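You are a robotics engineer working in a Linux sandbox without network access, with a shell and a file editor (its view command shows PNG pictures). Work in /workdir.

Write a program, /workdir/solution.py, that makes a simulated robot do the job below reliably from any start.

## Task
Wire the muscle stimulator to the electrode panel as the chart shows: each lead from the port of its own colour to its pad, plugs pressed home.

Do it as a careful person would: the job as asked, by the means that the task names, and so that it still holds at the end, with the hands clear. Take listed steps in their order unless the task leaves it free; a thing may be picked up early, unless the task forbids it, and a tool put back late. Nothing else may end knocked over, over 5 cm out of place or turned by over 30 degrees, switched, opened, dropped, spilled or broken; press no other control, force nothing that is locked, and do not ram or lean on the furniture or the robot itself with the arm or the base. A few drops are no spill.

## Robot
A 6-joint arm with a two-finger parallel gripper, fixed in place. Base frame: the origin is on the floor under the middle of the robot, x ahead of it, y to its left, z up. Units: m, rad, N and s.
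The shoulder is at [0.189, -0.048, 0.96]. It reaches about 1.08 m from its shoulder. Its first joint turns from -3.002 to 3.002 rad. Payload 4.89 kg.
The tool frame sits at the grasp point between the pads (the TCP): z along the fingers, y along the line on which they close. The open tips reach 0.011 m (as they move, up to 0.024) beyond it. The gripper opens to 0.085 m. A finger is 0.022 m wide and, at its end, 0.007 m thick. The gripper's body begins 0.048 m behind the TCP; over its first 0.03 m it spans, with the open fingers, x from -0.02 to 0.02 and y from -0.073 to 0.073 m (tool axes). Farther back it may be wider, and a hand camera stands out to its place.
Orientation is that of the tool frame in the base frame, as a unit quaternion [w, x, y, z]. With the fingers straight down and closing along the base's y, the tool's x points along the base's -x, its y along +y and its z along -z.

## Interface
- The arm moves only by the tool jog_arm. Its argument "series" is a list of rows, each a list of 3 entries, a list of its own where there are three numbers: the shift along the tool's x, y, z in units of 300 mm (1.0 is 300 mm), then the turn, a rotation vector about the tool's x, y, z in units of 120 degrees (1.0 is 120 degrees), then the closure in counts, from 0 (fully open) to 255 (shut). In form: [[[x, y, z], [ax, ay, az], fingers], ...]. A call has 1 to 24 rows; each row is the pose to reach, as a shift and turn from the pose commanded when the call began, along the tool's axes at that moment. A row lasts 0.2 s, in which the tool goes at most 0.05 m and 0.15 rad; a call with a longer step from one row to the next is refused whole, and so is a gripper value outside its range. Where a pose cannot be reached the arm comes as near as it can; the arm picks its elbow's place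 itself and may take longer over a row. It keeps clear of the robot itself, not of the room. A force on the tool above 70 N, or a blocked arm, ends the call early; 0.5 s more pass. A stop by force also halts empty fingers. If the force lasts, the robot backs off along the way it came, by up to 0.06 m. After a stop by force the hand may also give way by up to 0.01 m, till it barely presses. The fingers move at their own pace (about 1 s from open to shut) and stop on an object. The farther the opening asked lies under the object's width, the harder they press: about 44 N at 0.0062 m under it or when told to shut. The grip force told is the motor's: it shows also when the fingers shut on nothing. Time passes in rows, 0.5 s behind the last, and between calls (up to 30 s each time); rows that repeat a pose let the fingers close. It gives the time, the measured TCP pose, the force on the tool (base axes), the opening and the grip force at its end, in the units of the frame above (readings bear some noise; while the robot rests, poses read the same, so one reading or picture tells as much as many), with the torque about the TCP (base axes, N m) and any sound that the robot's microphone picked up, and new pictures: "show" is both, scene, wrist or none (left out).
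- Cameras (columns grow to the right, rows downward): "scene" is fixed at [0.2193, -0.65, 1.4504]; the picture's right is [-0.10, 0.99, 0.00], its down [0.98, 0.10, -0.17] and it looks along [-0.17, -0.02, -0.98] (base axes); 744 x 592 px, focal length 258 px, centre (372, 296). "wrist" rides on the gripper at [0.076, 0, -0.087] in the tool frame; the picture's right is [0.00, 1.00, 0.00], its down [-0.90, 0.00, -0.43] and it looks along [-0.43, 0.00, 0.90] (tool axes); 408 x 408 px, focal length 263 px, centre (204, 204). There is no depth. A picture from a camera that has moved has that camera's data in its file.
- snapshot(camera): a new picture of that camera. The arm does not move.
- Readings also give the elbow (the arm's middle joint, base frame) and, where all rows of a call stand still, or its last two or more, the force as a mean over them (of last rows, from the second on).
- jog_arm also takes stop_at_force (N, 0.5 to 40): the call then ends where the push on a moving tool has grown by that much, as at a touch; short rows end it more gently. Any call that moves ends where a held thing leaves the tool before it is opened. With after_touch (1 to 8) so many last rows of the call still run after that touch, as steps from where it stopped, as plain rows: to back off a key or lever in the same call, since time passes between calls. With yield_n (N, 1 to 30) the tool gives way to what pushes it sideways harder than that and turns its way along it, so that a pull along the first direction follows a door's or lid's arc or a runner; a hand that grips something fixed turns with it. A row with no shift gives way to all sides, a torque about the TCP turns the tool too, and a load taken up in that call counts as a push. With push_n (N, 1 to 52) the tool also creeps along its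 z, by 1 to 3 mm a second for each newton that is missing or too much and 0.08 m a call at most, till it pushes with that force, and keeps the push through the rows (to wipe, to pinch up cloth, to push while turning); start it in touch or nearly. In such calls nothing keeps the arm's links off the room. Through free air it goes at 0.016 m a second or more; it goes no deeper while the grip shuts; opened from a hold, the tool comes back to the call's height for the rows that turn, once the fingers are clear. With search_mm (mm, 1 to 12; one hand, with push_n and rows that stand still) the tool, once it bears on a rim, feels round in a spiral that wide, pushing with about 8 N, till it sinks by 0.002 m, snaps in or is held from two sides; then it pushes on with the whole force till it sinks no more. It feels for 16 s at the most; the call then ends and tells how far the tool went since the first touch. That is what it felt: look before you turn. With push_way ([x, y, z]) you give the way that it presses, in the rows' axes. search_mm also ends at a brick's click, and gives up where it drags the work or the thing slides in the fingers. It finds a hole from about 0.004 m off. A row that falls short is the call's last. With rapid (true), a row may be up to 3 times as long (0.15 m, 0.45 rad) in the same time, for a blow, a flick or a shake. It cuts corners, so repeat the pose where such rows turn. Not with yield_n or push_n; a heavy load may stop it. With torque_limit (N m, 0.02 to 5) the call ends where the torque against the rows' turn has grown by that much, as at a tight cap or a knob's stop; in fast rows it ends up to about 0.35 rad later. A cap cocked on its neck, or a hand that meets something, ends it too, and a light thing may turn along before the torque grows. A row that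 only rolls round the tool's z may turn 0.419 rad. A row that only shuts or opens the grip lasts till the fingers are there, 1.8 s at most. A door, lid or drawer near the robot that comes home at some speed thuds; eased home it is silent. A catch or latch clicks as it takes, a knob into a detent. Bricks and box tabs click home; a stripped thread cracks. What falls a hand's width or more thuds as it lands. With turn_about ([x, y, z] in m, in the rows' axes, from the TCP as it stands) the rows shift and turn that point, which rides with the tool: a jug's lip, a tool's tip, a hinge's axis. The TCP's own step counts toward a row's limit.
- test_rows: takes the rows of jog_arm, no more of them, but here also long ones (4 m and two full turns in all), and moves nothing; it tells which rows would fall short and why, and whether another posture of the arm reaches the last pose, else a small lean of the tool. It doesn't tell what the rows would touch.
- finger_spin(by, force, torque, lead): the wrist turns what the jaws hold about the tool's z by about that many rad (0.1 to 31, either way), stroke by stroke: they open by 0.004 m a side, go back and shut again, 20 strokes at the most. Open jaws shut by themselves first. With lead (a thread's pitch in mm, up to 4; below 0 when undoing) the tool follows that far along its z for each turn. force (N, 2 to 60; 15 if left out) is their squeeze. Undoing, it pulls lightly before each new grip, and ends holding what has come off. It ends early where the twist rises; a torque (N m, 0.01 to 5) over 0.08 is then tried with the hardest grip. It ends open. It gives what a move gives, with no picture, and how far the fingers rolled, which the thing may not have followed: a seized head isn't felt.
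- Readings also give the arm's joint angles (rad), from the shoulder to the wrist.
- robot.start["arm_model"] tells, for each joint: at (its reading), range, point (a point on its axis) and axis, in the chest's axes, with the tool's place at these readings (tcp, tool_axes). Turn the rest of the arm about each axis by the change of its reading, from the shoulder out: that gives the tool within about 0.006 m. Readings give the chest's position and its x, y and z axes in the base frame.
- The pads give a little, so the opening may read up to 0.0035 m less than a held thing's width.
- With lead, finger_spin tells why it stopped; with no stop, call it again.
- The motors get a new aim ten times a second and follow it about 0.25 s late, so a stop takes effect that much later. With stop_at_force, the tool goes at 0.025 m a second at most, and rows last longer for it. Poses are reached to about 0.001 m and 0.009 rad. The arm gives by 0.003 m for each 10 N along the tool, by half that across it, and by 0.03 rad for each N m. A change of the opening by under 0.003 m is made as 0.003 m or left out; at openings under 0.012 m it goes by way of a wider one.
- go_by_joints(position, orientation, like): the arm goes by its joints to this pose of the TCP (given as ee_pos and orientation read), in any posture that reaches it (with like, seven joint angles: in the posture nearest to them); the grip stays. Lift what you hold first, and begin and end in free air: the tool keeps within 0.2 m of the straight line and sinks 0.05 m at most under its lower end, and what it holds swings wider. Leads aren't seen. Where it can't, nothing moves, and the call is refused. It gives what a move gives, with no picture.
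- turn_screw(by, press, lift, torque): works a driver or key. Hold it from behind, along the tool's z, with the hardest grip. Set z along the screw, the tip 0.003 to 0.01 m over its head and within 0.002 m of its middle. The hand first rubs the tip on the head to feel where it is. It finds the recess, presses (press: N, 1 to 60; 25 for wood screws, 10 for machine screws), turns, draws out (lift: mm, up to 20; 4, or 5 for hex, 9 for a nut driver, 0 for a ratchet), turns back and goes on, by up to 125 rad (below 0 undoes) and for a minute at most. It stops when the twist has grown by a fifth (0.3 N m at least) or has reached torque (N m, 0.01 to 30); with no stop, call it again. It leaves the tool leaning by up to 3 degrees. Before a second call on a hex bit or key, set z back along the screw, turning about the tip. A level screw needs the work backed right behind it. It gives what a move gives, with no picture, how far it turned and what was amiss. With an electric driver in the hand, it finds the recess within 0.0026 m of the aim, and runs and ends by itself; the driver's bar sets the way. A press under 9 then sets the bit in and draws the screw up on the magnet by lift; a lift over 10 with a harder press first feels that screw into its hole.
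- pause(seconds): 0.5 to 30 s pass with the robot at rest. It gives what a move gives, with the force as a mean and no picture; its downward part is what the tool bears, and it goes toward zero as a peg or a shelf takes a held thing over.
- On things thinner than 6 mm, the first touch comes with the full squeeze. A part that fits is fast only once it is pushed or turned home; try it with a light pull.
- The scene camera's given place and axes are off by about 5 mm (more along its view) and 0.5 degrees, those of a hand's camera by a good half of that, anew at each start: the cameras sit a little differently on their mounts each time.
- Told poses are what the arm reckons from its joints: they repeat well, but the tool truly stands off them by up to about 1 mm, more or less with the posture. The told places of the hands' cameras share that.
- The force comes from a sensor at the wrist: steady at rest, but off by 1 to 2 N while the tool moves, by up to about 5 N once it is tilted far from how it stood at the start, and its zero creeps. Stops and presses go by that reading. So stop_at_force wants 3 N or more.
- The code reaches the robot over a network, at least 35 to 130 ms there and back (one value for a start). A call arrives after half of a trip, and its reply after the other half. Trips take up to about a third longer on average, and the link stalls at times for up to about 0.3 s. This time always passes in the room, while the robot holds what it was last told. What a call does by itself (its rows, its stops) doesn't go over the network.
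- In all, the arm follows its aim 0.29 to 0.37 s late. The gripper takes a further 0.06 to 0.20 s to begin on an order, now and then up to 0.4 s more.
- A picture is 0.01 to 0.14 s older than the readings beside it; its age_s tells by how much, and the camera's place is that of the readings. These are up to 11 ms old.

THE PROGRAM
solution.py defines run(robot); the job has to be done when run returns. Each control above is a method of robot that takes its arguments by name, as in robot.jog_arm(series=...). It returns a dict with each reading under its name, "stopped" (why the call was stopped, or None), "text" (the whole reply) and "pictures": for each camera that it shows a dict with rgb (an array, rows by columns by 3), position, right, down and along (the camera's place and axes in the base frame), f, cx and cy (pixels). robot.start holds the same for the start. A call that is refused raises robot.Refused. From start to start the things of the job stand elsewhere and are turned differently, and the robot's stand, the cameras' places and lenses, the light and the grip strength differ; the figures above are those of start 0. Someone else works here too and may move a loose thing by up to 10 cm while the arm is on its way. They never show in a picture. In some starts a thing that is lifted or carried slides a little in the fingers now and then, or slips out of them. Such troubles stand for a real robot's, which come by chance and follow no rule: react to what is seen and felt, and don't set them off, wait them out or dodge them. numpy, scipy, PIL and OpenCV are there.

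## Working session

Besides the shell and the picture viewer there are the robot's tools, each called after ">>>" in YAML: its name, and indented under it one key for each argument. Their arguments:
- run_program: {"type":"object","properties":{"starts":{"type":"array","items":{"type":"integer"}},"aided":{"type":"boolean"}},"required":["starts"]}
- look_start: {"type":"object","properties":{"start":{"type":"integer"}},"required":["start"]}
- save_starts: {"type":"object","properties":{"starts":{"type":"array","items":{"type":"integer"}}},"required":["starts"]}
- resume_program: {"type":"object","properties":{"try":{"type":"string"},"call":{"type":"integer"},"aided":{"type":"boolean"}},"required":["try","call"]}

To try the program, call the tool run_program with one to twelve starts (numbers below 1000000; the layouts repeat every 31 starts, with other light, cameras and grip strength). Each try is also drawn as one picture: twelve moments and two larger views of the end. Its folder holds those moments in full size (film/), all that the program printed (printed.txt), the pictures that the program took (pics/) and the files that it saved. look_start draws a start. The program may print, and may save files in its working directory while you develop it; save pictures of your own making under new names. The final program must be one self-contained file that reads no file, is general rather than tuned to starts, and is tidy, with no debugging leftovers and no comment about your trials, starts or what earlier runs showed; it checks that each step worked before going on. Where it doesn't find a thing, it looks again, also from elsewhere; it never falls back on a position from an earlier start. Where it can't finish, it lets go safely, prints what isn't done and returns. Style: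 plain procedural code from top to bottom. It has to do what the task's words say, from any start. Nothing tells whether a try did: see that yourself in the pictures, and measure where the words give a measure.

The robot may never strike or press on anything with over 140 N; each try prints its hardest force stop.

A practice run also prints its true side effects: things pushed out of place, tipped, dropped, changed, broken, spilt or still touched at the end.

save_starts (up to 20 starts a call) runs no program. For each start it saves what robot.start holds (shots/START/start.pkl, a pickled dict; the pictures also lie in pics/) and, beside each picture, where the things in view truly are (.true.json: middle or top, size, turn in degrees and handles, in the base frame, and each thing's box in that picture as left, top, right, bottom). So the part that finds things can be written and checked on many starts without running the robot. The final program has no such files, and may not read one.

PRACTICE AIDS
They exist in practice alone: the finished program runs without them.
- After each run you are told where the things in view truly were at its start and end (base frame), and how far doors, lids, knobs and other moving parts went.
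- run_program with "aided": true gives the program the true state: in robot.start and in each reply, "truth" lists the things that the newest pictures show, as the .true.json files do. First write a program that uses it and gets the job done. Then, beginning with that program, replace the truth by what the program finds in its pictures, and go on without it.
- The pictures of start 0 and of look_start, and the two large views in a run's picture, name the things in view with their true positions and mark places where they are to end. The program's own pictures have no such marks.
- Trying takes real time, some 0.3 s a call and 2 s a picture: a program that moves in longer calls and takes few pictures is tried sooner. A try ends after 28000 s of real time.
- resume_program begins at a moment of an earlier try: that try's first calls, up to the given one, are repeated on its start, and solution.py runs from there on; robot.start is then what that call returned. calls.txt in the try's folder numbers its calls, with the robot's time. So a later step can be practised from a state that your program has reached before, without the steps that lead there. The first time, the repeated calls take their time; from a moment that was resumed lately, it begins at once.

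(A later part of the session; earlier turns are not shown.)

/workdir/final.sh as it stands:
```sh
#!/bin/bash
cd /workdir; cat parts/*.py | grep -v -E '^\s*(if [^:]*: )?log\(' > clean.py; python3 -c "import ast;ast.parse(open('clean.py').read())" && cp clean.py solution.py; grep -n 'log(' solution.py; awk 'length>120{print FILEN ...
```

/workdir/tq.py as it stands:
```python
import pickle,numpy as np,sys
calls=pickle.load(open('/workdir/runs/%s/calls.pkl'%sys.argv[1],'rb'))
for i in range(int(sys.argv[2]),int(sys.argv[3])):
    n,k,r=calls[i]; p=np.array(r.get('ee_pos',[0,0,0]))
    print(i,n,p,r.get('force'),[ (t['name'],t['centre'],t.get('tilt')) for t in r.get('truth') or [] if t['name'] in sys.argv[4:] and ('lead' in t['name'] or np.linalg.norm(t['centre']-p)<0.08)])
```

>>> run_program:
  starts: [143,150,164,155,161,163,133,154,173,172,129,145]
  aided: true

```text
start 143: the program ran to its end; ended at 762 s after 462 calls; force stops 0; side effects: none; picture: runs/057_start143/film.png
truly, at the start (base frame, m): blue lead middle [0.526, -0.271, 0.743]; blue plug middle [0.758, -0.28, 0.747], turned -160.0 degrees; blue plug middle [0.295, -0.261, 0.747], turned 156.0 degrees; yellow lead middle [0.455, -0.321, 0.743]; yellow plug middle [0.686, -0.324, 0.747], turned 159.0 degrees; yellow plug middle [0.223, -0.318, 0.747], turned 177.0 degrees; green lead middle [0.596, -0.35, 0.743]; green plug middle [0.827, -0.365, 0.747], turned -154.0 degrees; green plug middle [0.365, -0.334, 0.747], turned 164.0 degrees; orange lead middle [0.476, -0.384, 0.743]; orange plug middle [0.707, -0.391, 0.747], turned 158.0 degrees; orange plug middle [0.244, -0.376, 0.747], turned 176.0 degrees; red lead middle [0.449, -0.416, 0.743]; red plug middle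 [0.68, -0.421, 0.747], turned 171.0 degrees; red plug middle [0.217, -0.411, 0.747], turned 163.0 degrees; muscle stimulator middle [0.641, -0.567, 0.762], turned -171.0 degrees
truly, at the end (base frame, m): blue lead middle [0.422, -0.586, 0.849]; blue plug middle [0.596, -0.566, 0.799], turned -84.0 degrees; blue plug middle [0.272, -0.539, 0.786], turned 7.0 degrees; yellow lead middle [0.522, -0.555, 0.8]; yellow plug middle [0.64, -0.559, 0.799], turned -84.0 degrees; yellow plug middle [0.444, -0.573, 0.787], turned 6.0 degrees; green lead middle [0.559, -0.559, 0.84]; green plug middle [0.727, -0.545, 0.799], turned -84.0 degrees; green plug middle [0.434, -0.511, 0.786], turned 96.0 degrees; orange lead middle [0.415, -0.643, 0.859]; orange plug middle [0.553, -0.573, 0.799], turned -83.0 degrees; orange plug middle [0.282, -0.6, 0.787], turned 96.0 degrees; red lead middle [0.515, -0.594, 0.855]; red plug middle [0.683, -0.552, 0.799], turned -84.0 degrees; red plug middle [0.358, -0.556, 0.786], turned 85.0 degrees; muscle stimulator middle [0.641, -0.567, 0.762], turned -171.0 degrees
truly, parts that move: green mailer left inner wall turns from 90 (shut) to 0 (open) degrees: 0 at the start, 0 to 0 on the way, 0 at the end

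start 150: the program ran to its end; ended at 711 s after 440 calls; force stops 0; side effects: none; picture: runs/057_start150/film.png
truly, at the start (base frame, m): blue lead middle [0.536, -0.31, 0.744]; blue plug middle [0.766, -0.294, 0.747], turned 94.0 degrees; blue plug middle [0.306, -0.325, 0.747], turned -162.0 degrees; yellow lead middle [0.674, -0.293, 0.743]; yellow plug middle [0.903, -0.264, 0.747], turned 161.0 degrees; yellow plug middle [0.446, -0.328, 0.747], turned -169.0 degrees; green lead middle [0.629, -0.323, 0.748]; green plug middle [0.846, -0.344, 0.748], turned 152.0 degrees; green plug middle [0.406, -0.36, 0.747], turned -109.0 degrees; orange lead middle [0.701, -0.323, 0.744]; orange plug middle [0.931, -0.313, 0.747], turned 116.0 degrees; orange plug middle [0.482, -0.376, 0.747], turned -148.0 degrees; red lead middle [0.621, -0.404, 0.743]; red plug middle [0.853, -0.396, 0.747], turned 174.0 degrees; red plug middle [0.39, -0.412, 0.747], turned 166.0 degrees
truly, at the end (base frame, m): blue lead middle [0.561, -0.513, 0.806]; blue plug middle [0.384, -0.49, 0.786], turned 177.0 degrees; blue plug middle [0.691, -0.522, 0.799], turned 87.0 degrees; yellow lead middle [0.607, -0.594, 0.816]; yellow plug middle [0.735, -0.522, 0.799], turned -94.0 degrees; yellow plug middle [0.53, -0.586, 0.786], turned 64.0 degrees; green lead middle [0.671, -0.516, 0.819]; green plug middle [0.823, -0.521, 0.799], turned -93.0 degrees; green plug middle [0.544, -0.526, 0.786], turned 86.0 degrees; orange lead middle [0.532, -0.579, 0.848]; orange plug middle [0.647, -0.522, 0.799], turned -94.0 degrees; orange plug middle [0.37, -0.55, 0.786], turned -126.0 degrees; red lead middle [0.615, -0.576, 0.845]; red plug middle [0.779,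 -0.522, 0.799], turned -94.0 degrees; red plug middle [0.457, -0.538, 0.786], turned 87.0 degrees; muscle stimulator middle [0.735, -0.53, 0.762], turned -180.0 degrees
truly, parts that move: green mailer left inner wall turns from 90 (shut) to 0 (open) degrees: 0 at the start, 0 to 0 on the way, 0 at the end

start 164: the program ran to its end; ended at 726 s after 425 calls; force stops 0; side effects: none; picture: runs/057_start164/film.png
truly, at the start (base frame, m): blue lead middle [0.567, -0.355, 0.743]; blue plug middle [0.799, -0.363, 0.747], turned -160.0 degrees; blue plug middle [0.336, -0.347, 0.747], turned 157.0 degrees; yellow lead middle [0.43, -0.376, 0.743]; yellow plug middle [0.662, -0.379, 0.747], turned 159.0 degrees; yellow plug middle [0.199, -0.372, 0.747], turned 177.0 degrees; green lead middle [0.594, -0.437, 0.743]; green plug middle [0.822, -0.41, 0.747], turned -145.0 degrees; green plug middle [0.367, -0.455, 0.747], turned -118.0 degrees; orange lead middle [0.51, -0.452, 0.744]; orange plug middle [0.735, -0.432, 0.747], turned 121.0 degrees; orange plug middle [0.28, -0.445, 0.747], turned -143.0 degrees; red lead middle [0.5, -0.475, 0.743]; red plug middle [0.732, -0.475, 0.747], turned 149.0 degrees; red plug middle [0.268, -0.475, 0.747], turned 157.0 degrees; muscle stimulator middle [0.639, -0.555, 0.762], turned -175.0 degrees
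truly, at the end (base frame, m): blue lead middle [0.43, -0.584, 0.858]; blue plug middle [0.594, -0.551, 0.799], turned -89.0 degrees; blue plug middle [0.28, -0.537, 0.786], turned 91.0 degrees; yellow lead middle [0.52, -0.607, 0.811]; yellow plug middle [0.638, -0.547, 0.799], turned -89.0 degrees; yellow plug middle [0.438, -0.612, 0.786], turned 103.0 degrees; green lead middle [0.579, -0.601, 0.853]; green plug middle [0.725, -0.54, 0.799], turned -89.0 degrees; green plug middle [0.443, -0.55, 0.786], turned 91.0 degrees; orange lead middle [0.418, -0.634, 0.852]; orange plug middle [0.55, -0.555, 0.799], turned -89.0 degrees; orange plug middle [0.274, -0.599, 0.786], turned 92.0 degrees; red lead middle [0.517, -0.601, 0.853]; red plug middle [0.682, -0.544, 0.799], turned -89.0 degrees; red plug middle [0.359, -0.575, 0.786], turned 80.0 degrees; muscle stimulator middle [0.639, -0.555, 0.762], turned -175.0 degrees
truly, parts that move: green mailer left inner wall turns from 90 (shut) to 0 (open) degrees: 0 at the start, 0 to 0 on the way, 0 at the end

start 155: the program ran to its end; ended at 672 s after 415 calls; force stops 0; side effects: none; picture: runs/057_start155/film.png
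truly, at the start (base frame, m): blue lead middle [0.328, -0.389, 0.743]; blue plug middle [0.359, -0.169, 0.747], turned -127.0 degrees; blue plug middle [0.275, -0.608, 0.747], turned -154.0 degrees; yellow lead middle [0.349, -0.573, 0.743]; yellow plug middle [0.282, -0.351, 0.747], turned -90.0 degrees; green lead middle [0.318, -0.471, 0.745]; green plug middle [0.31, -0.241, 0.747], turned -51.0 degrees; orange lead middle [0.394, -0.477, 0.743]; orange plug middle [0.393, -0.245, 0.747], turned -108.0 degrees; red lead middle [0.435, -0.485, 0.743]; red plug middle [0.435, -0.253, 0.747], turned -98.0 degrees; muscle stimulator middle [0.539, -0.353, 0.762], turned -84.0 degrees; wiring chart middle [0.765, -0.556, 0.873], turned -95.0 degrees; black thumb nut middle [0.495, -0.143, 0.747], turned 90.0 degrees; back electrode panel middle [0.541, -0.638, 0.756], turned -96.0 degrees; black thumb nut middle [0.415, -0.143, 0.747], turned 90.0 degrees
truly, at the end (base frame, m): blue lead middle [0.558, -0.568, 0.852]; blue plug middle [0.535, -0.398, 0.799], turned 0.0 degrees; blue plug middle [0.502, -0.722, 0.786], turned -180.0 degrees; yellow lead middle [0.62, -0.458, 0.864]; yellow plug middle [0.531, -0.354, 0.799], turned 12.0 degrees; yellow plug middle [0.58, -0.565, 0.786], turned -145.0 degrees; green lead middle [0.547, -0.434, 0.831]; green plug middle [0.522, -0.266, 0.799], turned 0.0 degrees; green plug middle [0.518, -0.559, 0.786], turned 180.0 degrees; orange lead middle [0.604, -0.586, 0.857]; orange plug middle [0.54, -0.441, 0.799], turned 0.0 degrees; orange plug middle [0.564, -0.728, 0.786], turned 180.0 degrees; red lead middle [0.558, -0.481, 0.824]; red plug middle [0.527, -0.31, 0.799], turned 0.0 degrees; red plug middle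 [0.541, -0.643, 0.786], turned -180.0 degrees; muscle stimulator middle [0.539, -0.353, 0.762], turned -84.0 degrees
truly, parts that move: green mailer left inner wall turns from 90 (shut) to 0 (open) degrees: 0 at the start, 0 to 0 on the way, 0 at the end; green mailer left lid wing turns from 90 (shut) to 0 (open) degrees: 0 at the start, 0 to 0 on the way, 0 at the end; green mailer left wall top turns from 90 (shut) to 0 (open) degrees: 0 at the start, 0 to 0 on the way, 0 at the end; green mailer left back ear turns from 90 (shut) to 0 (open) degrees: 0 at the start, 0 to 0 on the way, 0 at the end; green mailer left outer wall turns from 90 (shut) to 0 (open) degrees: -0 at the start, -0 to -0 on the way, -0 at the end; green mailer left front ear turns from 90 (shut) to 0 (open) degrees: -0 at the start, -0 to -0 on the way, -0 at the end

start 161: the program ran to its end; ended at 818 s after 474 calls; force stops 0; side effects: none; picture: runs/057_start161/film.png
truly, at the start (base frame, m): blue lead middle [0.663, -0.422, 0.743]; blue plug middle [0.893, -0.449, 0.747], turned -161.0 degrees; blue plug middle [0.433, -0.393, 0.747], turned 173.0 degrees; yellow lead middle [0.528, -0.403, 0.743]; yellow plug middle [0.76, -0.399, 0.747], turned 147.0 degrees; yellow plug middle [0.297, -0.407, 0.747], turned 172.0 degrees; green lead middle [0.574, -0.443, 0.744]; green plug middle [0.804, -0.414, 0.747], turned -119.0 degrees; green plug middle [0.343, -0.457, 0.747], turned -3.0 degrees; orange lead middle [0.564, -0.479, 0.743]; orange plug middle [0.796, -0.47, 0.747], turned 162.0 degrees; orange plug middle [0.332, -0.489, 0.747], turned -180.0 degrees; red lead middle [0.499, -0.523, 0.743]; red plug middle [0.73, -0.528, 0.747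], turned 171.0 degrees; red plug middle [0.267, -0.518, 0.747], turned 163.0 degrees
truly, at the end (base frame, m): blue lead middle [0.5, -0.647, 0.829]; blue plug middle [0.648, -0.606, 0.799], turned -85.0 degrees; blue plug middle [0.33, -0.621, 0.787], turned 97.0 degrees; yellow lead middle [0.577, -0.611, 0.812]; yellow plug middle [0.692, -0.602, 0.799], turned -85.0 degrees; yellow plug middle [0.496, -0.677, 0.786], turned 129.0 degrees; green lead middle [0.623, -0.62, 0.824]; green plug middle [0.779, -0.592, 0.799], turned -84.0 degrees; green plug middle [0.493, -0.615, 0.786], turned 95.0 degrees; orange lead middle [0.474, -0.698, 0.864]; orange plug middle [0.604, -0.611, 0.799], turned -85.0 degrees; orange plug middle [0.332, -0.683, 0.786], turned 96.0 degrees; red lead middle [0.57, -0.641, 0.832]; red plug middle [0.736, -0.597, 0.799], turned -84.0 degrees; red plug middle [0.413, -0.649, 0.786], turned 95.0 degrees; muscle stimulator middle [0.693, -0.61, 0.762], turned -174.0 degrees
truly, parts that move: green mailer left inner wall turns from 90 (shut) to 0 (open) degrees: 0 at the start, 0 to 0 on the way, 0 at the end

start 163: the program ran to its end; ended at 691 s after 438 calls; force stops 0; side effects: none; picture: runs/057_start163/film.png
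truly, at the start (base frame, m): blue lead middle [0.679, -0.326, 0.743]; blue plug middle [0.911, -0.316, 0.747], turned -155.0 degrees; blue plug middle [0.448, -0.336, 0.747], turned 161.0 degrees; yellow lead middle [0.575, -0.289, 0.743]; yellow plug middle [0.806, -0.304, 0.747], turned 156.0 degrees; yellow plug middle [0.344, -0.273, 0.747], turned 174.0 degrees; green lead middle [0.583, -0.358, 0.743]; green plug middle [0.815, -0.358, 0.747], turned -150.0 degrees; green plug middle [0.351, -0.358, 0.747], turned 167.0 degrees; orange lead middle [0.658, -0.376, 0.743]; orange plug middle [0.89, -0.381, 0.747], turned 159.0 degrees; orange plug middle [0.427, -0.371, 0.747], turned 177.0 degrees; red lead middle [0.673, -0.437, 0.743]; red plug middle [0.904, -0.464, 0.747], turned 165.0 degrees; red plug middle [0.443, -0.409, 0.747], turned 157.0 degrees
truly, at the end (base frame, m): blue lead middle [0.525, -0.569, 0.855]; blue plug middle [0.69, -0.532, 0.799], turned -84.0 degrees; blue plug middle [0.367, -0.526, 0.786], turned 97.0 degrees; yellow lead middle [0.612, -0.532, 0.806]; yellow plug middle [0.733, -0.525, 0.8], turned -84.0 degrees; yellow plug middle [0.539, -0.559, 0.786], turned 120.0 degrees; green lead middle [0.666, -0.559, 0.851]; green plug middle [0.82, -0.511, 0.799], turned -83.0 degrees; green plug middle [0.528, -0.498, 0.786], turned 97.0 degrees; orange lead middle [0.519, -0.621, 0.844]; orange plug middle [0.647, -0.539, 0.799], turned -83.0 degrees; orange plug middle [0.378, -0.587, 0.786], turned 96.0 degrees; red lead middle [0.615, -0.572, 0.853]; red plug middle [0.777, -0.518, 0.799], turned -83.0 degrees; red plug middle [0.453, -0.542, 0.786], turned 85.0 degrees; muscle stimulator middle [0.735, -0.533, 0.762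], turned -171.0 degrees
truly, parts that move: green mailer left inner wall turns from 90 (shut) to 0 (open) degrees: 0 at the start, 0 to 0 on the way, 0 at the end

start 133: the program ran to its end; ended at 677 s after 423 calls; force stops 0; side effects: none; picture: runs/057_start133/film.png
truly, at the start (base frame, m): blue lead middle [0.567, -0.355, 0.743]; blue plug middle [0.799, -0.363, 0.747], turned -160.0 degrees; blue plug middle [0.336, -0.347, 0.747], turned 157.0 degrees; yellow lead middle [0.43, -0.376, 0.743]; yellow plug middle [0.662, -0.379, 0.747], turned 159.0 degrees; yellow plug middle [0.199, -0.372, 0.747], turned 177.0 degrees; green lead middle [0.594, -0.437, 0.743]; green plug middle [0.822, -0.41, 0.747], turned -145.0 degrees; green plug middle [0.367, -0.455, 0.747], turned -118.0 degrees; orange lead middle [0.51, -0.452, 0.744]; orange plug middle [0.735, -0.432, 0.747], turned 121.0 degrees; orange plug middle [0.28, -0.445, 0.747], turned -143.0 degrees; red lead middle [0.5, -0.475, 0.743]; red plug middle [0.732, -0.475, 0.747], turned 149.0 degrees; red plug middle [0.268, -0.475, 0.747], turned 157.0 degrees; back electrode panel middle [0.364, -0.575, 0.756], turned 175.0 degrees
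truly, at the end (base frame, m): blue lead middle [0.43, -0.585, 0.857]; blue plug middle [0.594, -0.551, 0.799], turned -89.0 degrees; blue plug middle [0.28, -0.537, 0.786], turned 91.0 degrees; yellow lead middle [0.522, -0.619, 0.822]; yellow plug middle [0.638, -0.547, 0.799], turned -89.0 degrees; yellow plug middle [0.438, -0.612, 0.786], turned 103.0 degrees; green lead middle [0.579, -0.602, 0.852]; green plug middle [0.726, -0.54, 0.799], turned -90.0 degrees; green plug middle [0.443, -0.55, 0.786], turned 93.0 degrees; orange lead middle [0.419, -0.635, 0.846]; orange plug middle [0.55, -0.555, 0.799], turned -88.0 degrees; orange plug middle [0.274, -0.599, 0.786], turned 92.0 degrees; red lead middle [0.517, -0.602, 0.852]; red plug middle [0.682, -0.544, 0.799], turned -89.0 degrees; red plug middle [0.359, -0.575, 0.786], turned 81.0 degrees; muscle stimulator middle [0.639, -0.555, 0.762], turned -175.0 degrees

start 154: the program ran to its end; ended at 726 s after 432 calls; force stops 0; side effects: none; picture: runs/057_start154/film.png
truly, at the start (base frame, m): blue lead middle [0.729, -0.335, 0.743]; blue plug middle [0.957, -0.317, 0.747], turned -144.0 degrees; blue plug middle [0.504, -0.379, 0.747], turned 125.0 degrees; yellow lead middle [0.63, -0.333, 0.744]; yellow plug middle [0.845, -0.414, 0.747], turned -158.0 degrees; yellow plug middle [0.403, -0.301, 0.747], turned 80.0 degrees; green lead middle [0.635, -0.353, 0.743]; green plug middle [0.866, -0.361, 0.747], turned 166.0 degrees; green plug middle [0.404, -0.343, 0.747], turned 166.0 degrees; orange lead middle [0.648, -0.395, 0.743]; orange plug middle [0.88, -0.394, 0.747], turned 72.0 degrees; orange plug middle [0.416, -0.394, 0.747], turned 50.0 degrees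; red lead middle [0.655, -0.437, 0.743]; red plug middle [0.887, -0.44, 0.747], turned 171.0 degrees; red plug middle [0.423, -0.434, 0.747], turned 163.0 degrees; green mailer left inner wall middle [0.264, -0.391, 0.741], turned to 0.0 degrees (shut 90.0, open 0.0)
truly, at the end (base frame, m): blue lead middle [0.586, -0.544, 0.855]; blue plug middle [0.75, -0.511, 0.799], turned -94.0 degrees; blue plug middle [0.43, -0.494, 0.786], turned 87.0 degrees; yellow lead middle [0.669, -0.55, 0.806]; yellow plug middle [0.794, -0.516, 0.799], turned -93.0 degrees; yellow plug middle [0.583, -0.581, 0.786], turned 109.0 degrees; green lead middle [0.728, -0.518, 0.821]; green plug middle [0.881, -0.525, 0.799], turned -94.0 degrees; green plug middle [0.592, -0.519, 0.786], turned 86.0 degrees; orange lead middle [0.565, -0.585, 0.853]; orange plug middle [0.707, -0.506, 0.799], turned -94.0 degrees; orange plug middle [0.421, -0.556, 0.786], turned 87.0 degrees; red lead middle [0.665, -0.565, 0.851]; red plug middle [0.838, -0.52, 0.799], turned -95.0 degrees; red plug middle [0.507, -0.538, 0.786], turned -4.0 degrees; back electrode panel middle [0.512, -0.538, 0.756], turned 171.0 degrees
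truly, parts that move: green mailer left inner wall turns from 90 (shut) to 0 (open) degrees: 0 at the start, 0 to 0 on the way, 0 at the end

start 173: the program ran to its end; ended at 895 s after 543 calls; force stops 0; side effects: none; picture: runs/057_start173/film.png
truly, at the start (base frame, m): blue lead middle [0.626, -0.325, 0.744]; blue plug middle [0.855, -0.362, 0.747], turned 160.0 degrees; blue plug middle [0.397, -0.294, 0.747], turned -163.0 degrees; yellow lead middle [0.621, -0.424, 0.743]; yellow plug middle [0.851, -0.402, 0.747], turned 105.0 degrees; yellow plug middle [0.39, -0.447, 0.747], turned 38.0 degrees; green lead middle [0.54, -0.335, 0.743]; green plug middle [0.77, -0.336, 0.747], turned -180.0 degrees; green plug middle [0.31, -0.317, 0.747], turned 164.0 degrees; orange lead middle [0.612, -0.316, 0.744]; orange plug middle [0.836, -0.32, 0.747], turned 166.0 degrees; orange plug middle [0.385, -0.341, 0.747], turned -155.0 degrees; red lead middle [0.543, -0.419, 0.743]; red plug middle [0.771, -0.437, 0.747], turned 165.0 degrees; red plug middle [0.312, -0.429, 0.747], turned 138.0 degrees; back electrode panel middle [0.425, -0.555, 0.756], turned 179.0 degrees
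truly, at the end (base frame, m): blue lead middle [0.508, -0.525, 0.833]; blue plug middle [0.643, -0.512, 0.799], turned -38.0 degrees; blue plug middle [0.338, -0.522, 0.786], turned 91.0 degrees; yellow lead middle [0.581, -0.54, 0.818]; yellow plug middle [0.688, -0.512, 0.799], turned -88.0 degrees; yellow plug middle [0.501, -0.588, 0.786], turned 92.0 degrees; green lead middle [0.631, -0.496, 0.806]; green plug middle [0.776, -0.511, 0.799], turned -88.0 degrees; green plug middle [0.502, -0.525, 0.786], turned 104.0 degrees; orange lead middle [0.466, -0.519, 0.801]; orange plug middle [0.6, -0.512, 0.799], turned -90.0 degrees; orange plug middle [0.337, -0.584, 0.786], turned 93.0 degrees; red lead middle [0.576, -0.582, 0.839]; red plug middle [0.731, -0.512, 0.799], turned -88.0 degrees; red plug middle [0.42, -0.555, 0.786], turned 92.0 degrees; muscle stimulator middle [0.688, -0.52, 0.762], turned -180.0 degrees
truly, parts that move: green mailer left inner wall turns from 90 (shut) to 0 (open) degrees: 0 at the start, 0 to 0 on the way, 0 at the end

start 172: the program ran to its end; ended at 773 s after 474 calls; force stops 0; side effects: none; picture: runs/057_start172/film.png
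truly, at the start (base frame, m): blue lead middle [0.633, -0.366, 0.744]; blue plug middle [0.855, -0.422, 0.747], turned 111.0 degrees; blue plug middle [0.413, -0.337, 0.747], turned 130.0 degrees; yellow lead middle [0.616, -0.367, 0.744]; yellow plug middle [0.846, -0.379, 0.747], turned -91.0 degrees; yellow plug middle [0.386, -0.373, 0.747], turned 112.0 degrees; green lead middle [0.533, -0.392, 0.744]; green plug middle [0.765, -0.388, 0.747], turned -175.0 degrees; green plug middle [0.302, -0.391, 0.747], turned 177.0 degrees; orange lead middle [0.615, -0.377, 0.744]; orange plug middle [0.841, -0.331, 0.747], turned 122.0 degrees; orange plug middle [0.389, -0.428, 0.747], turned -81.0 degrees; red lead middle [0.521, -0.445, 0.743]; red plug middle [0.752, -0.457, 0.747], turned 171.0 degrees; red plug middle [0.289, -0.432, 0.747], turned -169.0 degrees; green mailer left wall top middle [0.13, -0.441, 0.741], turned to 0.0 degrees (shut 90.0, open 0.0)
truly, at the end (base frame, m): blue lead middle [0.481, -0.573, 0.814]; blue plug middle [0.638, -0.605, 0.799], turned -94.0 degrees; blue plug middle [0.32, -0.564, 0.786], turned 87.0 degrees; yellow lead middle [0.541, -0.584, 0.806]; yellow plug middle [0.682, -0.609, 0.799], turned -95.0 degrees; yellow plug middle [0.487, -0.617, 0.786], turned 133.0 degrees; green lead middle [0.613, -0.641, 0.826]; green plug middle [0.769, -0.619, 0.799], turned -93.0 degrees; green plug middle [0.484, -0.556, 0.786], turned 88.0 degrees; orange lead middle [0.467, -0.586, 0.802]; orange plug middle [0.595, -0.6, 0.799], turned -104.0 degrees; orange plug middle [0.323, -0.625, 0.786], turned 178.0 degrees; red lead middle [0.557, -0.642, 0.804]; red plug middle [0.726, -0.614, 0.799], turned -93.0 degrees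; red plug middle [0.403, -0.59, 0.786], turned 86.0 degrees; muscle stimulator middle [0.681, -0.617, 0.762], turned 174.0 degrees
truly, parts that move: green mailer left wall top turns from 90 (shut) to 0 (open) degrees: 0 at the start, 0 to 0 on the way, 0 at the end; green mailer left back ear turns from 90 (shut) to 0 (open) degrees: 0 at the start, 0 to 0 on the way, 0 at the end; green mailer left inner wall turns from 90 (shut) to 0 (open) degrees: 0 at the start, 0 to 0 on the way, 0 at the end

start 129: the program ran to its end; ended at 632 s after 393 calls; force stops 0; side effects: none; picture: runs/057_start129/film.png
truly, at the start (base frame, m): blue lead middle [0.682, -0.367, 0.744]; blue plug middle [0.909, -0.412, 0.747], turned -172.0 degrees; blue plug middle [0.455, -0.324, 0.747], turned 149.0 degrees; yellow lead middle [0.535, -0.38, 0.744]; yellow plug middle [0.766, -0.373, 0.747], turned -162.0 degrees; yellow plug middle [0.304, -0.371, 0.747], turned 105.0 degrees; green lead middle [0.677, -0.371, 0.743]; green plug middle [0.905, -0.331, 0.747], turned -165.0 degrees; green plug middle [0.45, -0.409, 0.747], turned -162.0 degrees; orange lead middle [0.608, -0.417, 0.743]; orange plug middle [0.839, -0.41, 0.747], turned 30.0 degrees; orange plug middle [0.376, -0.427, 0.747], turned 23.0 degrees; red lead middle [0.643, -0.458, 0.743]; red plug middle [0.874, -0.451, 0.747], turned 174.0 degrees; red plug middle [0.411, -0.466, 0.747], turned 166.0 degrees; green mailer left inner wall middle [0.214, -0.441, 0.741], turned to 0.0 degrees (shut 90.0, open 0.0)
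truly, at the end (base frame, m): blue lead middle [0.526, -0.593, 0.856]; blue plug middle [0.699, -0.581, 0.799], turned -96.0 degrees; blue plug middle [0.373, -0.535, 0.786], turned 84.0 degrees; yellow lead middle [0.612, -0.579, 0.804]; yellow plug middle [0.743, -0.588, 0.799], turned -97.0 degrees; yellow plug middle [0.535, -0.602, 0.786], turned 17.0 degrees; green lead middle [0.669, -0.58, 0.837]; green plug middle [0.83, -0.603, 0.799], turned -96.0 degrees; green plug middle [0.537, -0.54, 0.786], turned 84.0 degrees; orange lead middle [0.511, -0.639, 0.853]; orange plug middle [0.656, -0.574, 0.799], turned -96.0 degrees; red lead middle [0.61, -0.619, 0.851]; red plug middle [0.786, -0.596, 0.799], turned -96.0 degrees; red plug middle [0.454, -0.568, 0.786], turned 72.0 degrees; back electrode panel middle [0.459, -0.568, 0.756], turned 178.0 degrees; wiring chart middle [0.631, -0.798, 0.873], turned -178.0 degrees
truly, parts that move: green mailer left inner wall turns from 90 (shut) to 0 (open) degrees: 0 at the start, 0 to 0 on the way, 0 at the end

start 145: the program ran to its end; ended at 698 s after 452 calls; force stops 0; side effects: none; picture: runs/057_start145/film.png
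truly, at the start (base frame, m): blue lead middle [0.28, -0.575, 0.743]; blue plug middle [0.28, -0.344, 0.747], turned -68.0 degrees; blue plug middle [0.28, -0.807, 0.747], turned -111.0 degrees; yellow lead middle [0.314, -0.451, 0.743]; yellow plug middle [0.322, -0.22, 0.747], turned -112.0 degrees; yellow plug middle [0.306, -0.683, 0.747], turned -94.0 degrees; green lead middle [0.355, -0.502, 0.743]; green plug middle [0.354, -0.27, 0.747], turned -60.0 degrees; green plug middle [0.356, -0.733, 0.747], turned -102.0 degrees; orange lead middle [0.426, -0.481, 0.743]; orange plug middle [0.457, -0.254, 0.747], turned -145.0 degrees; orange plug middle [0.395, -0.709, 0.747], turned -108.0 degrees; red lead middle [0.43, -0.499, 0.744]; red plug middle [0.424, -0.268, 0.747], turned -6.0 degrees; red plug middle [0.425, -0.729, 0.747], turned -87.0 degrees; black thumb nut middle [0.415, -0.143, 0.747], turned 90.0 degrees
truly, at the end (base frame, m): blue lead middle [0.571, -0.572, 0.827]; blue plug middle [0.546, -0.404, 0.799], turned -3.0 degrees; blue plug middle [0.485, -0.717, 0.786], turned 169.0 degrees; yellow lead middle [0.625, -0.468, 0.82]; yellow plug middle [0.547, -0.36, 0.799], turned -3.0 degrees; yellow plug middle [0.557, -0.556, 0.786], turned 176.0 degrees; green lead middle [0.543, -0.437, 0.84]; green plug middle [0.55, -0.272, 0.799], turned -5.0 degrees; green plug middle [0.494, -0.553, 0.786], turned 175.0 degrees; orange lead middle [0.551, -0.589, 0.84]; orange plug middle [0.545, -0.448, 0.8], turned -3.0 degrees; orange plug middle [0.547, -0.72, 0.786], turned -150.0 degrees; red lead middle [0.578, -0.487, 0.848]; red plug middle [0.549, -0.316, 0.799], turned -4.0 degrees; red plug middle [0.521, -0.636, 0.786], turned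 165.0 degrees; muscle stimulator middle [0.555, -0.36, 0.762], turned -92.0 degrees
truly, parts that move: green mailer left inner wall turns from 90 (shut) to 0 (open) degrees: 0 at the start, 0 to 0 on the way, 0 at the end
```

```bash
cd /workdir; python3 res.py 057 | cut -c1-500; python3 snaps.py 057
```

```text
057_start129 [393] real time 1139 cpu 43 | grip ['37.7'] | run-ups [] | extra probes 0 | home -0.3..0.4
     151:FOULED [386] check (0, 4) 0.2 0.42
057_start133 [423] real time 1247 cpu 46 | grip ['32.8'] | run-ups ['0.015'] | extra probes 0 | home -0.2..0.4
     183:BESIDE 2 235 0 253:shift
057_start143 [462] real time 1240 cpu 50 | grip ['25.2'] | run-ups ['0.055'] | extra probes 3 | home -0.3..0.8
     39:shift 183:FLATTENED
057_start145 [452] real time 1384 cpu 46 | grip ['24.7'] | run-ups [] | extra probes 8 | home -0.3..5.5
     422:AGAIN ( 431:COMB
057_start150 [440] real time 1292 cpu 50 | grip ['30.7'] | run-ups ['0.01', '0.01'] | extra probes 0 | home -0.2..0.3
     215:shift 240:BESIDE 1 145 0 254:FOULED [296] check (0, 1) 0.0 1.0 426:AGAIN (
057_start154 [432] real time 1182 cpu 46 | grip ['40.5'] | run-ups ['0.01'] | extra probes 0 | home 0.1..0.5
     79:FOULED 253:shift 314:BESIDE 3 161 0 389:BESIDE 2 39 12 389:SWEEP -0.0 2.5
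057_start155 [415] real time 1228 cpu 44 | grip ['31.4'] | run-ups ['0.03', '0.015', '0.02'] | extra probes 0 | home -0.3..0.2
     224:FLATTENED 254:BESIDE 4 94 0 291:BESIDE 1 79 0 332:BESIDE 1 203 0 401:AGAIN (
057_start161 [474] real time 1501 cpu 58 | grip ['45.6'] | run-ups ['0.035', '0.03'] | extra probes 0 | home -0.1..0.9
     73:shift 130:shift 302:BESIDE 1 116 0 414:BESIDE 1 271 0 460:AGAIN (
057_start163 [438] real time 1285 cpu 46 | grip ['42.6'] | run-ups [] | extra probes 2 | home -0.6..0.7
     141:shift 176:FOULED
057_start164 [425] real time 1258 cpu 47 | grip ['43.0'] | run-ups ['0.015'] | extra probes 1 | home 0.0..0.6
     185:BESIDE 2 187 0 255:shift
057_start172 [474] real time 1393 cpu 59 | grip ['32.7'] | run-ups ['0.01'] | extra probes 0 | home -0.1..0.5
     71:shift 174:FLATTENED 306:shift 401:shift 412:FLATTENED 460:AGAIN (
057_start173 [543] real time 1495 cpu 70 | grip ['28.9'] | run-ups ['0.025', '0.01'] | extra probes 0 | home -0.1..0.5
     69:shift 203:BESIDE 2 205 0 276:shift 301:shift 309:BLOCKED 321:shift 346:shift 478:shift 513:FLATTENED [538] check (1, 3) 0.2 0.32 [538] check (1, 1) 0.18 0.35
057_start161 357 [3, 1, 4] 0.0004 [0] [0.0004, 0.0003, 0.0005] (0.001, 3) 5
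(True, 0.0, 0) 83
(True, 0.0, 1) 32
(True, 0.001, 1) 4
(True, 0.001, 3) 1
```

```bash
cd /workdir && grep -E 'probe|hover|CHOICE' runs/057_start145/log.txt | cut -c1-120 | grep -B2 -A3 -E 'probe (3|-3|6) ' | head -40; grep -A16 AGAIN runs/057_start145/log.txt | cut -c1-120; python3 tq.py 057_start145 422 446 'blue plug' 'green plug' | cut -c1-150
```

```text
[225] hover [0.0007 0.0001 0.    ] slide 0.001 0.12 [-0.0017  0.      0.0246]
[228] probe 0 0 0.0078 [-2.3, 0.3, 10.2]
[231] probe 3 0 0.0062 [0.4, -1.7, 11.4]
[234] probe -3 0 0.0105 [0.4, -2.3, 13.6]
[237] probe 6 0 0.0103 [1.4, -2.5, 12.4]
[240] probe 3 0 0.0063 [0.3, -2.1, 11.5]
[260] CHOICE 4 (0, 4) (0.7, (0.021), 0.0, 0.0022, (1.3))
[276] hover [-0.0001  0.0001  0.    ] slide 0.001 0.12 [-0.0025  0.      0.0244]
[279] probe 0 0 0.0069 [0.0, -2.0, 11.8]
--
[310] hover [0.0002 0.0003 0.    ] slide 0.0005 0.11 [-0.0039  0.      0.0246]
[313] probe 0 0 0.0079 [-2.6, 0.6, 12.6]
[316] probe 3 0 0.0107 [-0.6, 1.3, 12.1]
[319] probe -3 0 0.0105 [-0.3, 0.2, 12.9]
[322] probe 0 0 0.0079 [-2.8, 0.8, 12.6]
[342] CHOICE 0 (0, 0) (0.785, (0.027), 0.0, 0.0022, (0.0))
[357] hover [0.0005 0.0002 0.    ] slide 0.0015 0.1 [-0.0034  0.      0.025 ]
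--
[391] hover [0.0006 0.0004 0.    ] slide 0.001 0.16 [-0.0016  0.      0.0247]
[394] probe 0 0 0.0079 [-0.5, 0.3, 11.3]
[397] probe 3 0 0.0104 [0.5, -2.7, 11.5]
[400] probe -3 0 0.0102 [-1.7, -1.2, 11.7]
[403] probe 0 0 0.0078 [-0.7, 1.0, 10.3]
[422] AGAIN (1, 4) 0.0 0.0
[428] touch 0.0023 0.01 [0.1, -2.5, 3.6]
[431] COMB -1 0.0003 [0.7, -2.6, 3.6]
[436] touch 0.0075 0.006 [0.9, -2.7, 1.7]
[437] touch 0.0068 0.006 [0.9, -3.1, 1.5]
[439] loaded 0.0043 [4.2, -0.8, 30.7] 0.0036
[440] home 0.0055 [1.2, -2.7, 7.2] 0.0032
[444] touch 0.0008 0.0096 [0.3, -2.9, 2.7]
[446] loaded -0.0 [3.9, -0.1, 30.1] 0.0076
[447] home 0.0001 [2.5, -3.0, 6.6] 0.0076
[452] box 0 (0.7, ([0., 0., 0.]), (-0.0), [])
[452] box 1 (0.75, ([0., 0., 0.]), (-0.0), [])
[452] FILLED 10
[452] real time 1384 cpu 46
422 jog_arm [ 0.4174 -0.6251  0.9485] [-0.3, -2.1, 1.7] []
423 jog_arm [ 0.4291 -0.713   0.8491] [-0.2, -3.2, 2.1] []
424 jog_arm [ 0.4766 -0.7164  0.8343] [-1.6, -3.5, 2.3] [('blue plug', [0.486, -0.716, 0.787], 4)]
425 jog_arm [ 0.4766 -0.7163  0.8342] [-1.7, -3.7, 2.7] [('blue plug', [0.486, -0.716, 0.787], 4)]
426 jog_arm [ 0.4766 -0.7163  0.8342] [-1.5, -3.5, 2.8] [('blue plug', [0.486, -0.716, 0.787], 4)]
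427 jog_arm [ 0.4766 -0.716   0.8346] [-0.2, -2.2, 3.1] [('blue plug', [0.486, -0.718, 0.787], 4)]
428 jog_arm [ 0.4766 -0.7166  0.8271] [0.1, -2.5, 3.6] [('blue plug', [0.486, -0.718, 0.787], 4)]
429 jog_arm [ 0.4772 -0.7169  0.8263] [-0.1, -3.3, 2.7] [('blue plug', [0.486, -0.717, 0.787], 4)]
430 jog_arm [ 0.4659 -0.7158  0.809 ] [0.2, -3.4, 2.2] [('blue plug', [0.486, -0.717, 0.787], 3)]
431 jog_arm [ 0.4653 -0.7154  0.7971] [0.7, -2.6, 3.6] [('blue plug', [0.486, -0.717, 0.787], 3)]
432 jog_arm [ 0.4928 -0.7175  0.7985] [-1.1, -3.2, 2.4] [('blue plug', [0.486, -0.717, 0.787], 3)]
433 jog_arm [ 0.4928 -0.7174  0.7986] [-0.9, -2.8, 1.8] [('blue plug', [0.486, -0.717, 0.787], 3)]
434 jog_arm [ 0.4772 -0.7158  0.8333] [1.0, -2.3, 1.4] [('blue plug', [0.485, -0.718, 0.787], 4)]
435 jog_arm [ 0.477  -0.7162  0.8338] [1.7, -2.1, 3.0] [('blue plug', [0.484, -0.718, 0.787], 6)]
436 jog_arm [ 0.4775 -0.7164  0.8323] [0.9, -2.7, 1.7] [('blue plug', [0.483, -0.718, 0.787], 7)]
437 jog_arm [ 0.4773 -0.7168  0.8316] [0.9, -3.1, 1.5] [('blue plug', [0.483, -0.718, 0.787], 6)]
438 jog_arm [ 0.4766 -0.717   0.8319] [1.5, -3.3, 2.6] [('blue plug', [0.483, -0.717, 0.787], 7)]
439 jog_arm [ 0.477  -0.7177  0.8291] [4.2, -0.8, 30.7] [('blue plug', [0.482, -0.717, 0.787], 9)]
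440 jog_arm [ 0.4771 -0.7167  0.8303] [1.2, -2.7, 7.2] [('blue plug', [0.482, -0.717, 0.787], 8)]
441 jog_arm [ 0.4772 -0.717   0.8313] [-0.1, -2.5, 1.7] [('blue plug', [0.484, -0.717, 0.787], 4)]
442 jog_arm [ 0.4762 -0.716   0.8301] [-0.3, -2.9, 2.0] [('blue plug', [0.484, -0.717, 0.787], 4)]
443 jog_arm [ 0.4764 -0.7159  0.8301] [0.2, -2.3, 2.2] [('blue plug', [0.484, -0.717, 0.787], 4)]
444 jog_arm [ 0.4766 -0.7165  0.8256] [0.3, -2.9, 2.7] [('blue plug', [0.484, -0.717, 0.787], 3)]
445 jog_arm [ 0.4766 -0.7165  0.8259] [0.6, -3.1, 2.9] [('blue plug', [0.484, -0.717, 0.787], 3)]
```

```bash
cd /workdir && ./final.sh && python3 lint.py; grep -n -E 'truth|open\(|pickle|log\b|/workdir' solution.py; grep -n '#' solution.py; sed -n '/^def leads_at/,/^def clear_run_up/p;/^def touch_top/,/^def plug_in/p' solution.py
```

```text
1778 solution.py
unused top ['run']
snapshot shadows {'k'}
fit_mount shadows {'k'}
socket shadows {'k'}
calibrate shadows {'k'}
spot_plugs shadows {'k'}
follow_box shadows {'k'}
overview shadows {'k'}
lying_by shadows {'k'}
box_shows shadows {'k'}
check_plugs shadows {'k'}
20:# The arm and its hand
29:# The boxes, in their own axes (to the right, to the back)
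38:# A plug, from its body's middle
42:# How far a pin sinks to count as in its hole; how far a plug stands out before it snaps in, at home, and if it is gone
45:# The sides from which the hand may come to a socket, counted from the front
48:# Fruitless tries in a row after which a lead is put off, after which it is given up, and tries in all
51:# What the program knows at present
59:# ---------------------------------------------------------------- geometry
131:# ---------------------------------------------------------------- moving
193:# ---------------------------------------------------------------- pictures
272:# ---------------------------------------------------------------- the two boxes
504:# ---------------------------------------------------------------- colours and the chart
572:# ---------------------------------------------------------------- plugs and leads in the pictures
799:# ---------------------------------------------------------------- keeping clear
943:# ---------------------------------------------------------------- taking a plug
1162:# ---------------------------------------------------------------- freeing a plug that is hemmed in
1349:# ---------------------------------------------------------------- plugging in
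1684:# ---------------------------------------------------------------- the job
def leads_at(view, points, colours):
    """For each of a grid of points, in which of these colours the picture shows it."""
    shades, seen = sample(view, tint(view), points)
    return (colour_shares(shades)[..., colours] > 0.5) & seen[..., None]


def lying_by(view, hole, colours):
    """If a lead lies so low by a hole that a plug would pin it, the way from the hole to it and how far off it is."""
    grid = np.vstack([plane_grid(hole + height * UP, 0.0, 0.012, 0.012, 0.001) for height in (0.002, 0.006, 0.01)])
    offsets = (grid - hole)[..., :2]
    shown, near = leads_at(view, grid, colours), np.linalg.norm(offsets, axis=-1) < 0.0105
    for k in np.flatnonzero(shown[near].sum(0) > 30):
        lead = offsets[shown[..., k]]
        across = np.linalg.eigh(np.cov(lead.T))[1][:, 0]
        turn = wrap(2 * (bearing(across) - S.front)) / 2
        side_view = look(hole, 0.25, S.front + np.clip(turn, -1.0, 1.0), 0.6)
        if side_view and (shown & leads_at(side_view, grid, colours))[near, k].sum() > 8:
            off = lead.mean(0) @ across
            return np.r_[across, 0.0] * np.sign(off), abs(off)
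    return None


def sweep(start, end):
    """Draw the shut fingertips close over a box's top from one point to another, and leave the way they came."""
    def stroke(heading, height):
        first, last = (corner_pose(point + height * UP, heading, -np.pi / 4) for point in (start, end))
        return shifted(first, 0.03 * level(heading) + 0.04 * UP), shifted(first, 0.01 * UP), first, last

    def price(turn):
        return hazard(route(*stroke(S.front + turn, 0.004), step=0.01), 0.0) + 3 * abs(turn)

    turn = min(TURNS, key=price)
    above, *stops = stroke(S.front + turn, 0.001)
    set_grip(SHUT)
    if price(turn) < 40 and travel(above):
        move(*stops, stop_at_force=6)
        move(*stops[1::-1], above, step=0.015)
    set_grip(grip_for(0.03))


def clear_socket(where, colour):
    """Sweep leads that lie on a socket off it; the points, seen from straight above, at which others hang about it."""
    wired = [other for other in range(5) if other != colour and len(free_sockets(other)) < 2]
    hole = socket(*where)
    for side in (1, -1, 1, 0):
        view = look(hole, 0.3, S.front) if wired else None
        if view is None:
            return np.zeros((0, 3))
        lying = side and lying_by(view, hole, wired)
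        if not lying:
            break
        way, off = lying
        sweep(hole + (off - 0.015 * side) * way, hole + 0.022 * side * way)
    grid = plane_grid(hole + 0.035 * UP, 0.0, 0.12, 0.12, 0.001)
    return grid[leads_at(view, grid, wired).any(-1)]


def clear_run_up(cables, hole, heading):
def touch_top(top):
    """Set the fingertips on a standing plug's top, either side of its collar; how far the plug stands out."""
    set_grip(grip_for(0.022))
    move(shifted(top, 0.009 * UP), step=0.02)
    set_grip(grip_for(0.0095))
    for _ in range(2):
        move(shifted(top, -0.007 * UP), stop_at_force=5)
        if here()[2] < top[2] + DETENT:
            break
    return here()[2] - top[2]


def press_top(out):
    """Press down the plug that the fingertips have touched, if they found one, with them braced on its collar."""
    if out > NO_PLUG:
        set_grip(SHUT)
        press(32)
        press(LIGHT_TOUCH)


def comb(hole, heading, lean, way):
    """Draw the open fingertips past a standing plug's foot, to take out a lead that is caught under it."""
    start = corner_pose(hole - way * 0.011 * level(heading), heading, lean)
    set_grip(grip_for(0.022))
    move(shifted(start, 0.012 * UP), step=0.02)
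    move(shifted(start, -0.003 * UP), stop_at_force=4)
    felt = here()[2] - start[2]
    start[2] += min(felt, 0.003) + 0.0013
    move(start, shifted(start, way * 0.027 * level(heading)), stop_at_force=12)
    return felt


def back_off(heading):
    pose = here()
    move(shifted(pose, 0.004 * UP), shifted(pose, 0.03 * level(heading) + 0.01 * UP),
         shifted(pose, 0.1 * level(heading) + 0.02 * UP), step=0.025)


def press_home(hole, heading):
    """Let go of a plug in its socket and press it home, freeing it if it springs back; how far it then stands out."""
    side, lean = level(heading + np.pi / 2), here()[4]
    hole = hole + (here()[:3] - hole) @ side * side
    top = corner_pose(hole + 2 * BODY_HALF * UP, heading, lean)
    out = touch_top(top)
    if out > DETENT:
        press_top(out)
        out = touch_top(top)
    for way in (-1, 1, -1, 1):
        if out < HOME_WITHIN:
            break
        felt = comb(hole, heading, lean, way)
        press_top(touch_top(top))
        out = touch_top(top) - (felt if abs(felt) < 0.002 else 0.0)
    press_top(out)
    set_grip(grip_for(0.022))
    return out


def plug_in(hold, where, cables):
```

```bash
cd /workdir && sed -n '/^# -* the boxes/,/^# -* keeping clear/p' solution.py | head -330; grep -n '^# ---' solution.py
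```

```text
59:# ---------------------------------------------------------------- geometry
131:# ---------------------------------------------------------------- moving
193:# ---------------------------------------------------------------- pictures
272:# ---------------------------------------------------------------- the two boxes
504:# ---------------------------------------------------------------- colours and the chart
572:# ---------------------------------------------------------------- plugs and leads in the pictures
799:# ---------------------------------------------------------------- keeping clear
943:# ---------------------------------------------------------------- taking a plug
1162:# ---------------------------------------------------------------- freeing a plug that is hemmed in
1349:# ---------------------------------------------------------------- plugging in
1684:# ---------------------------------------------------------------- the job
```

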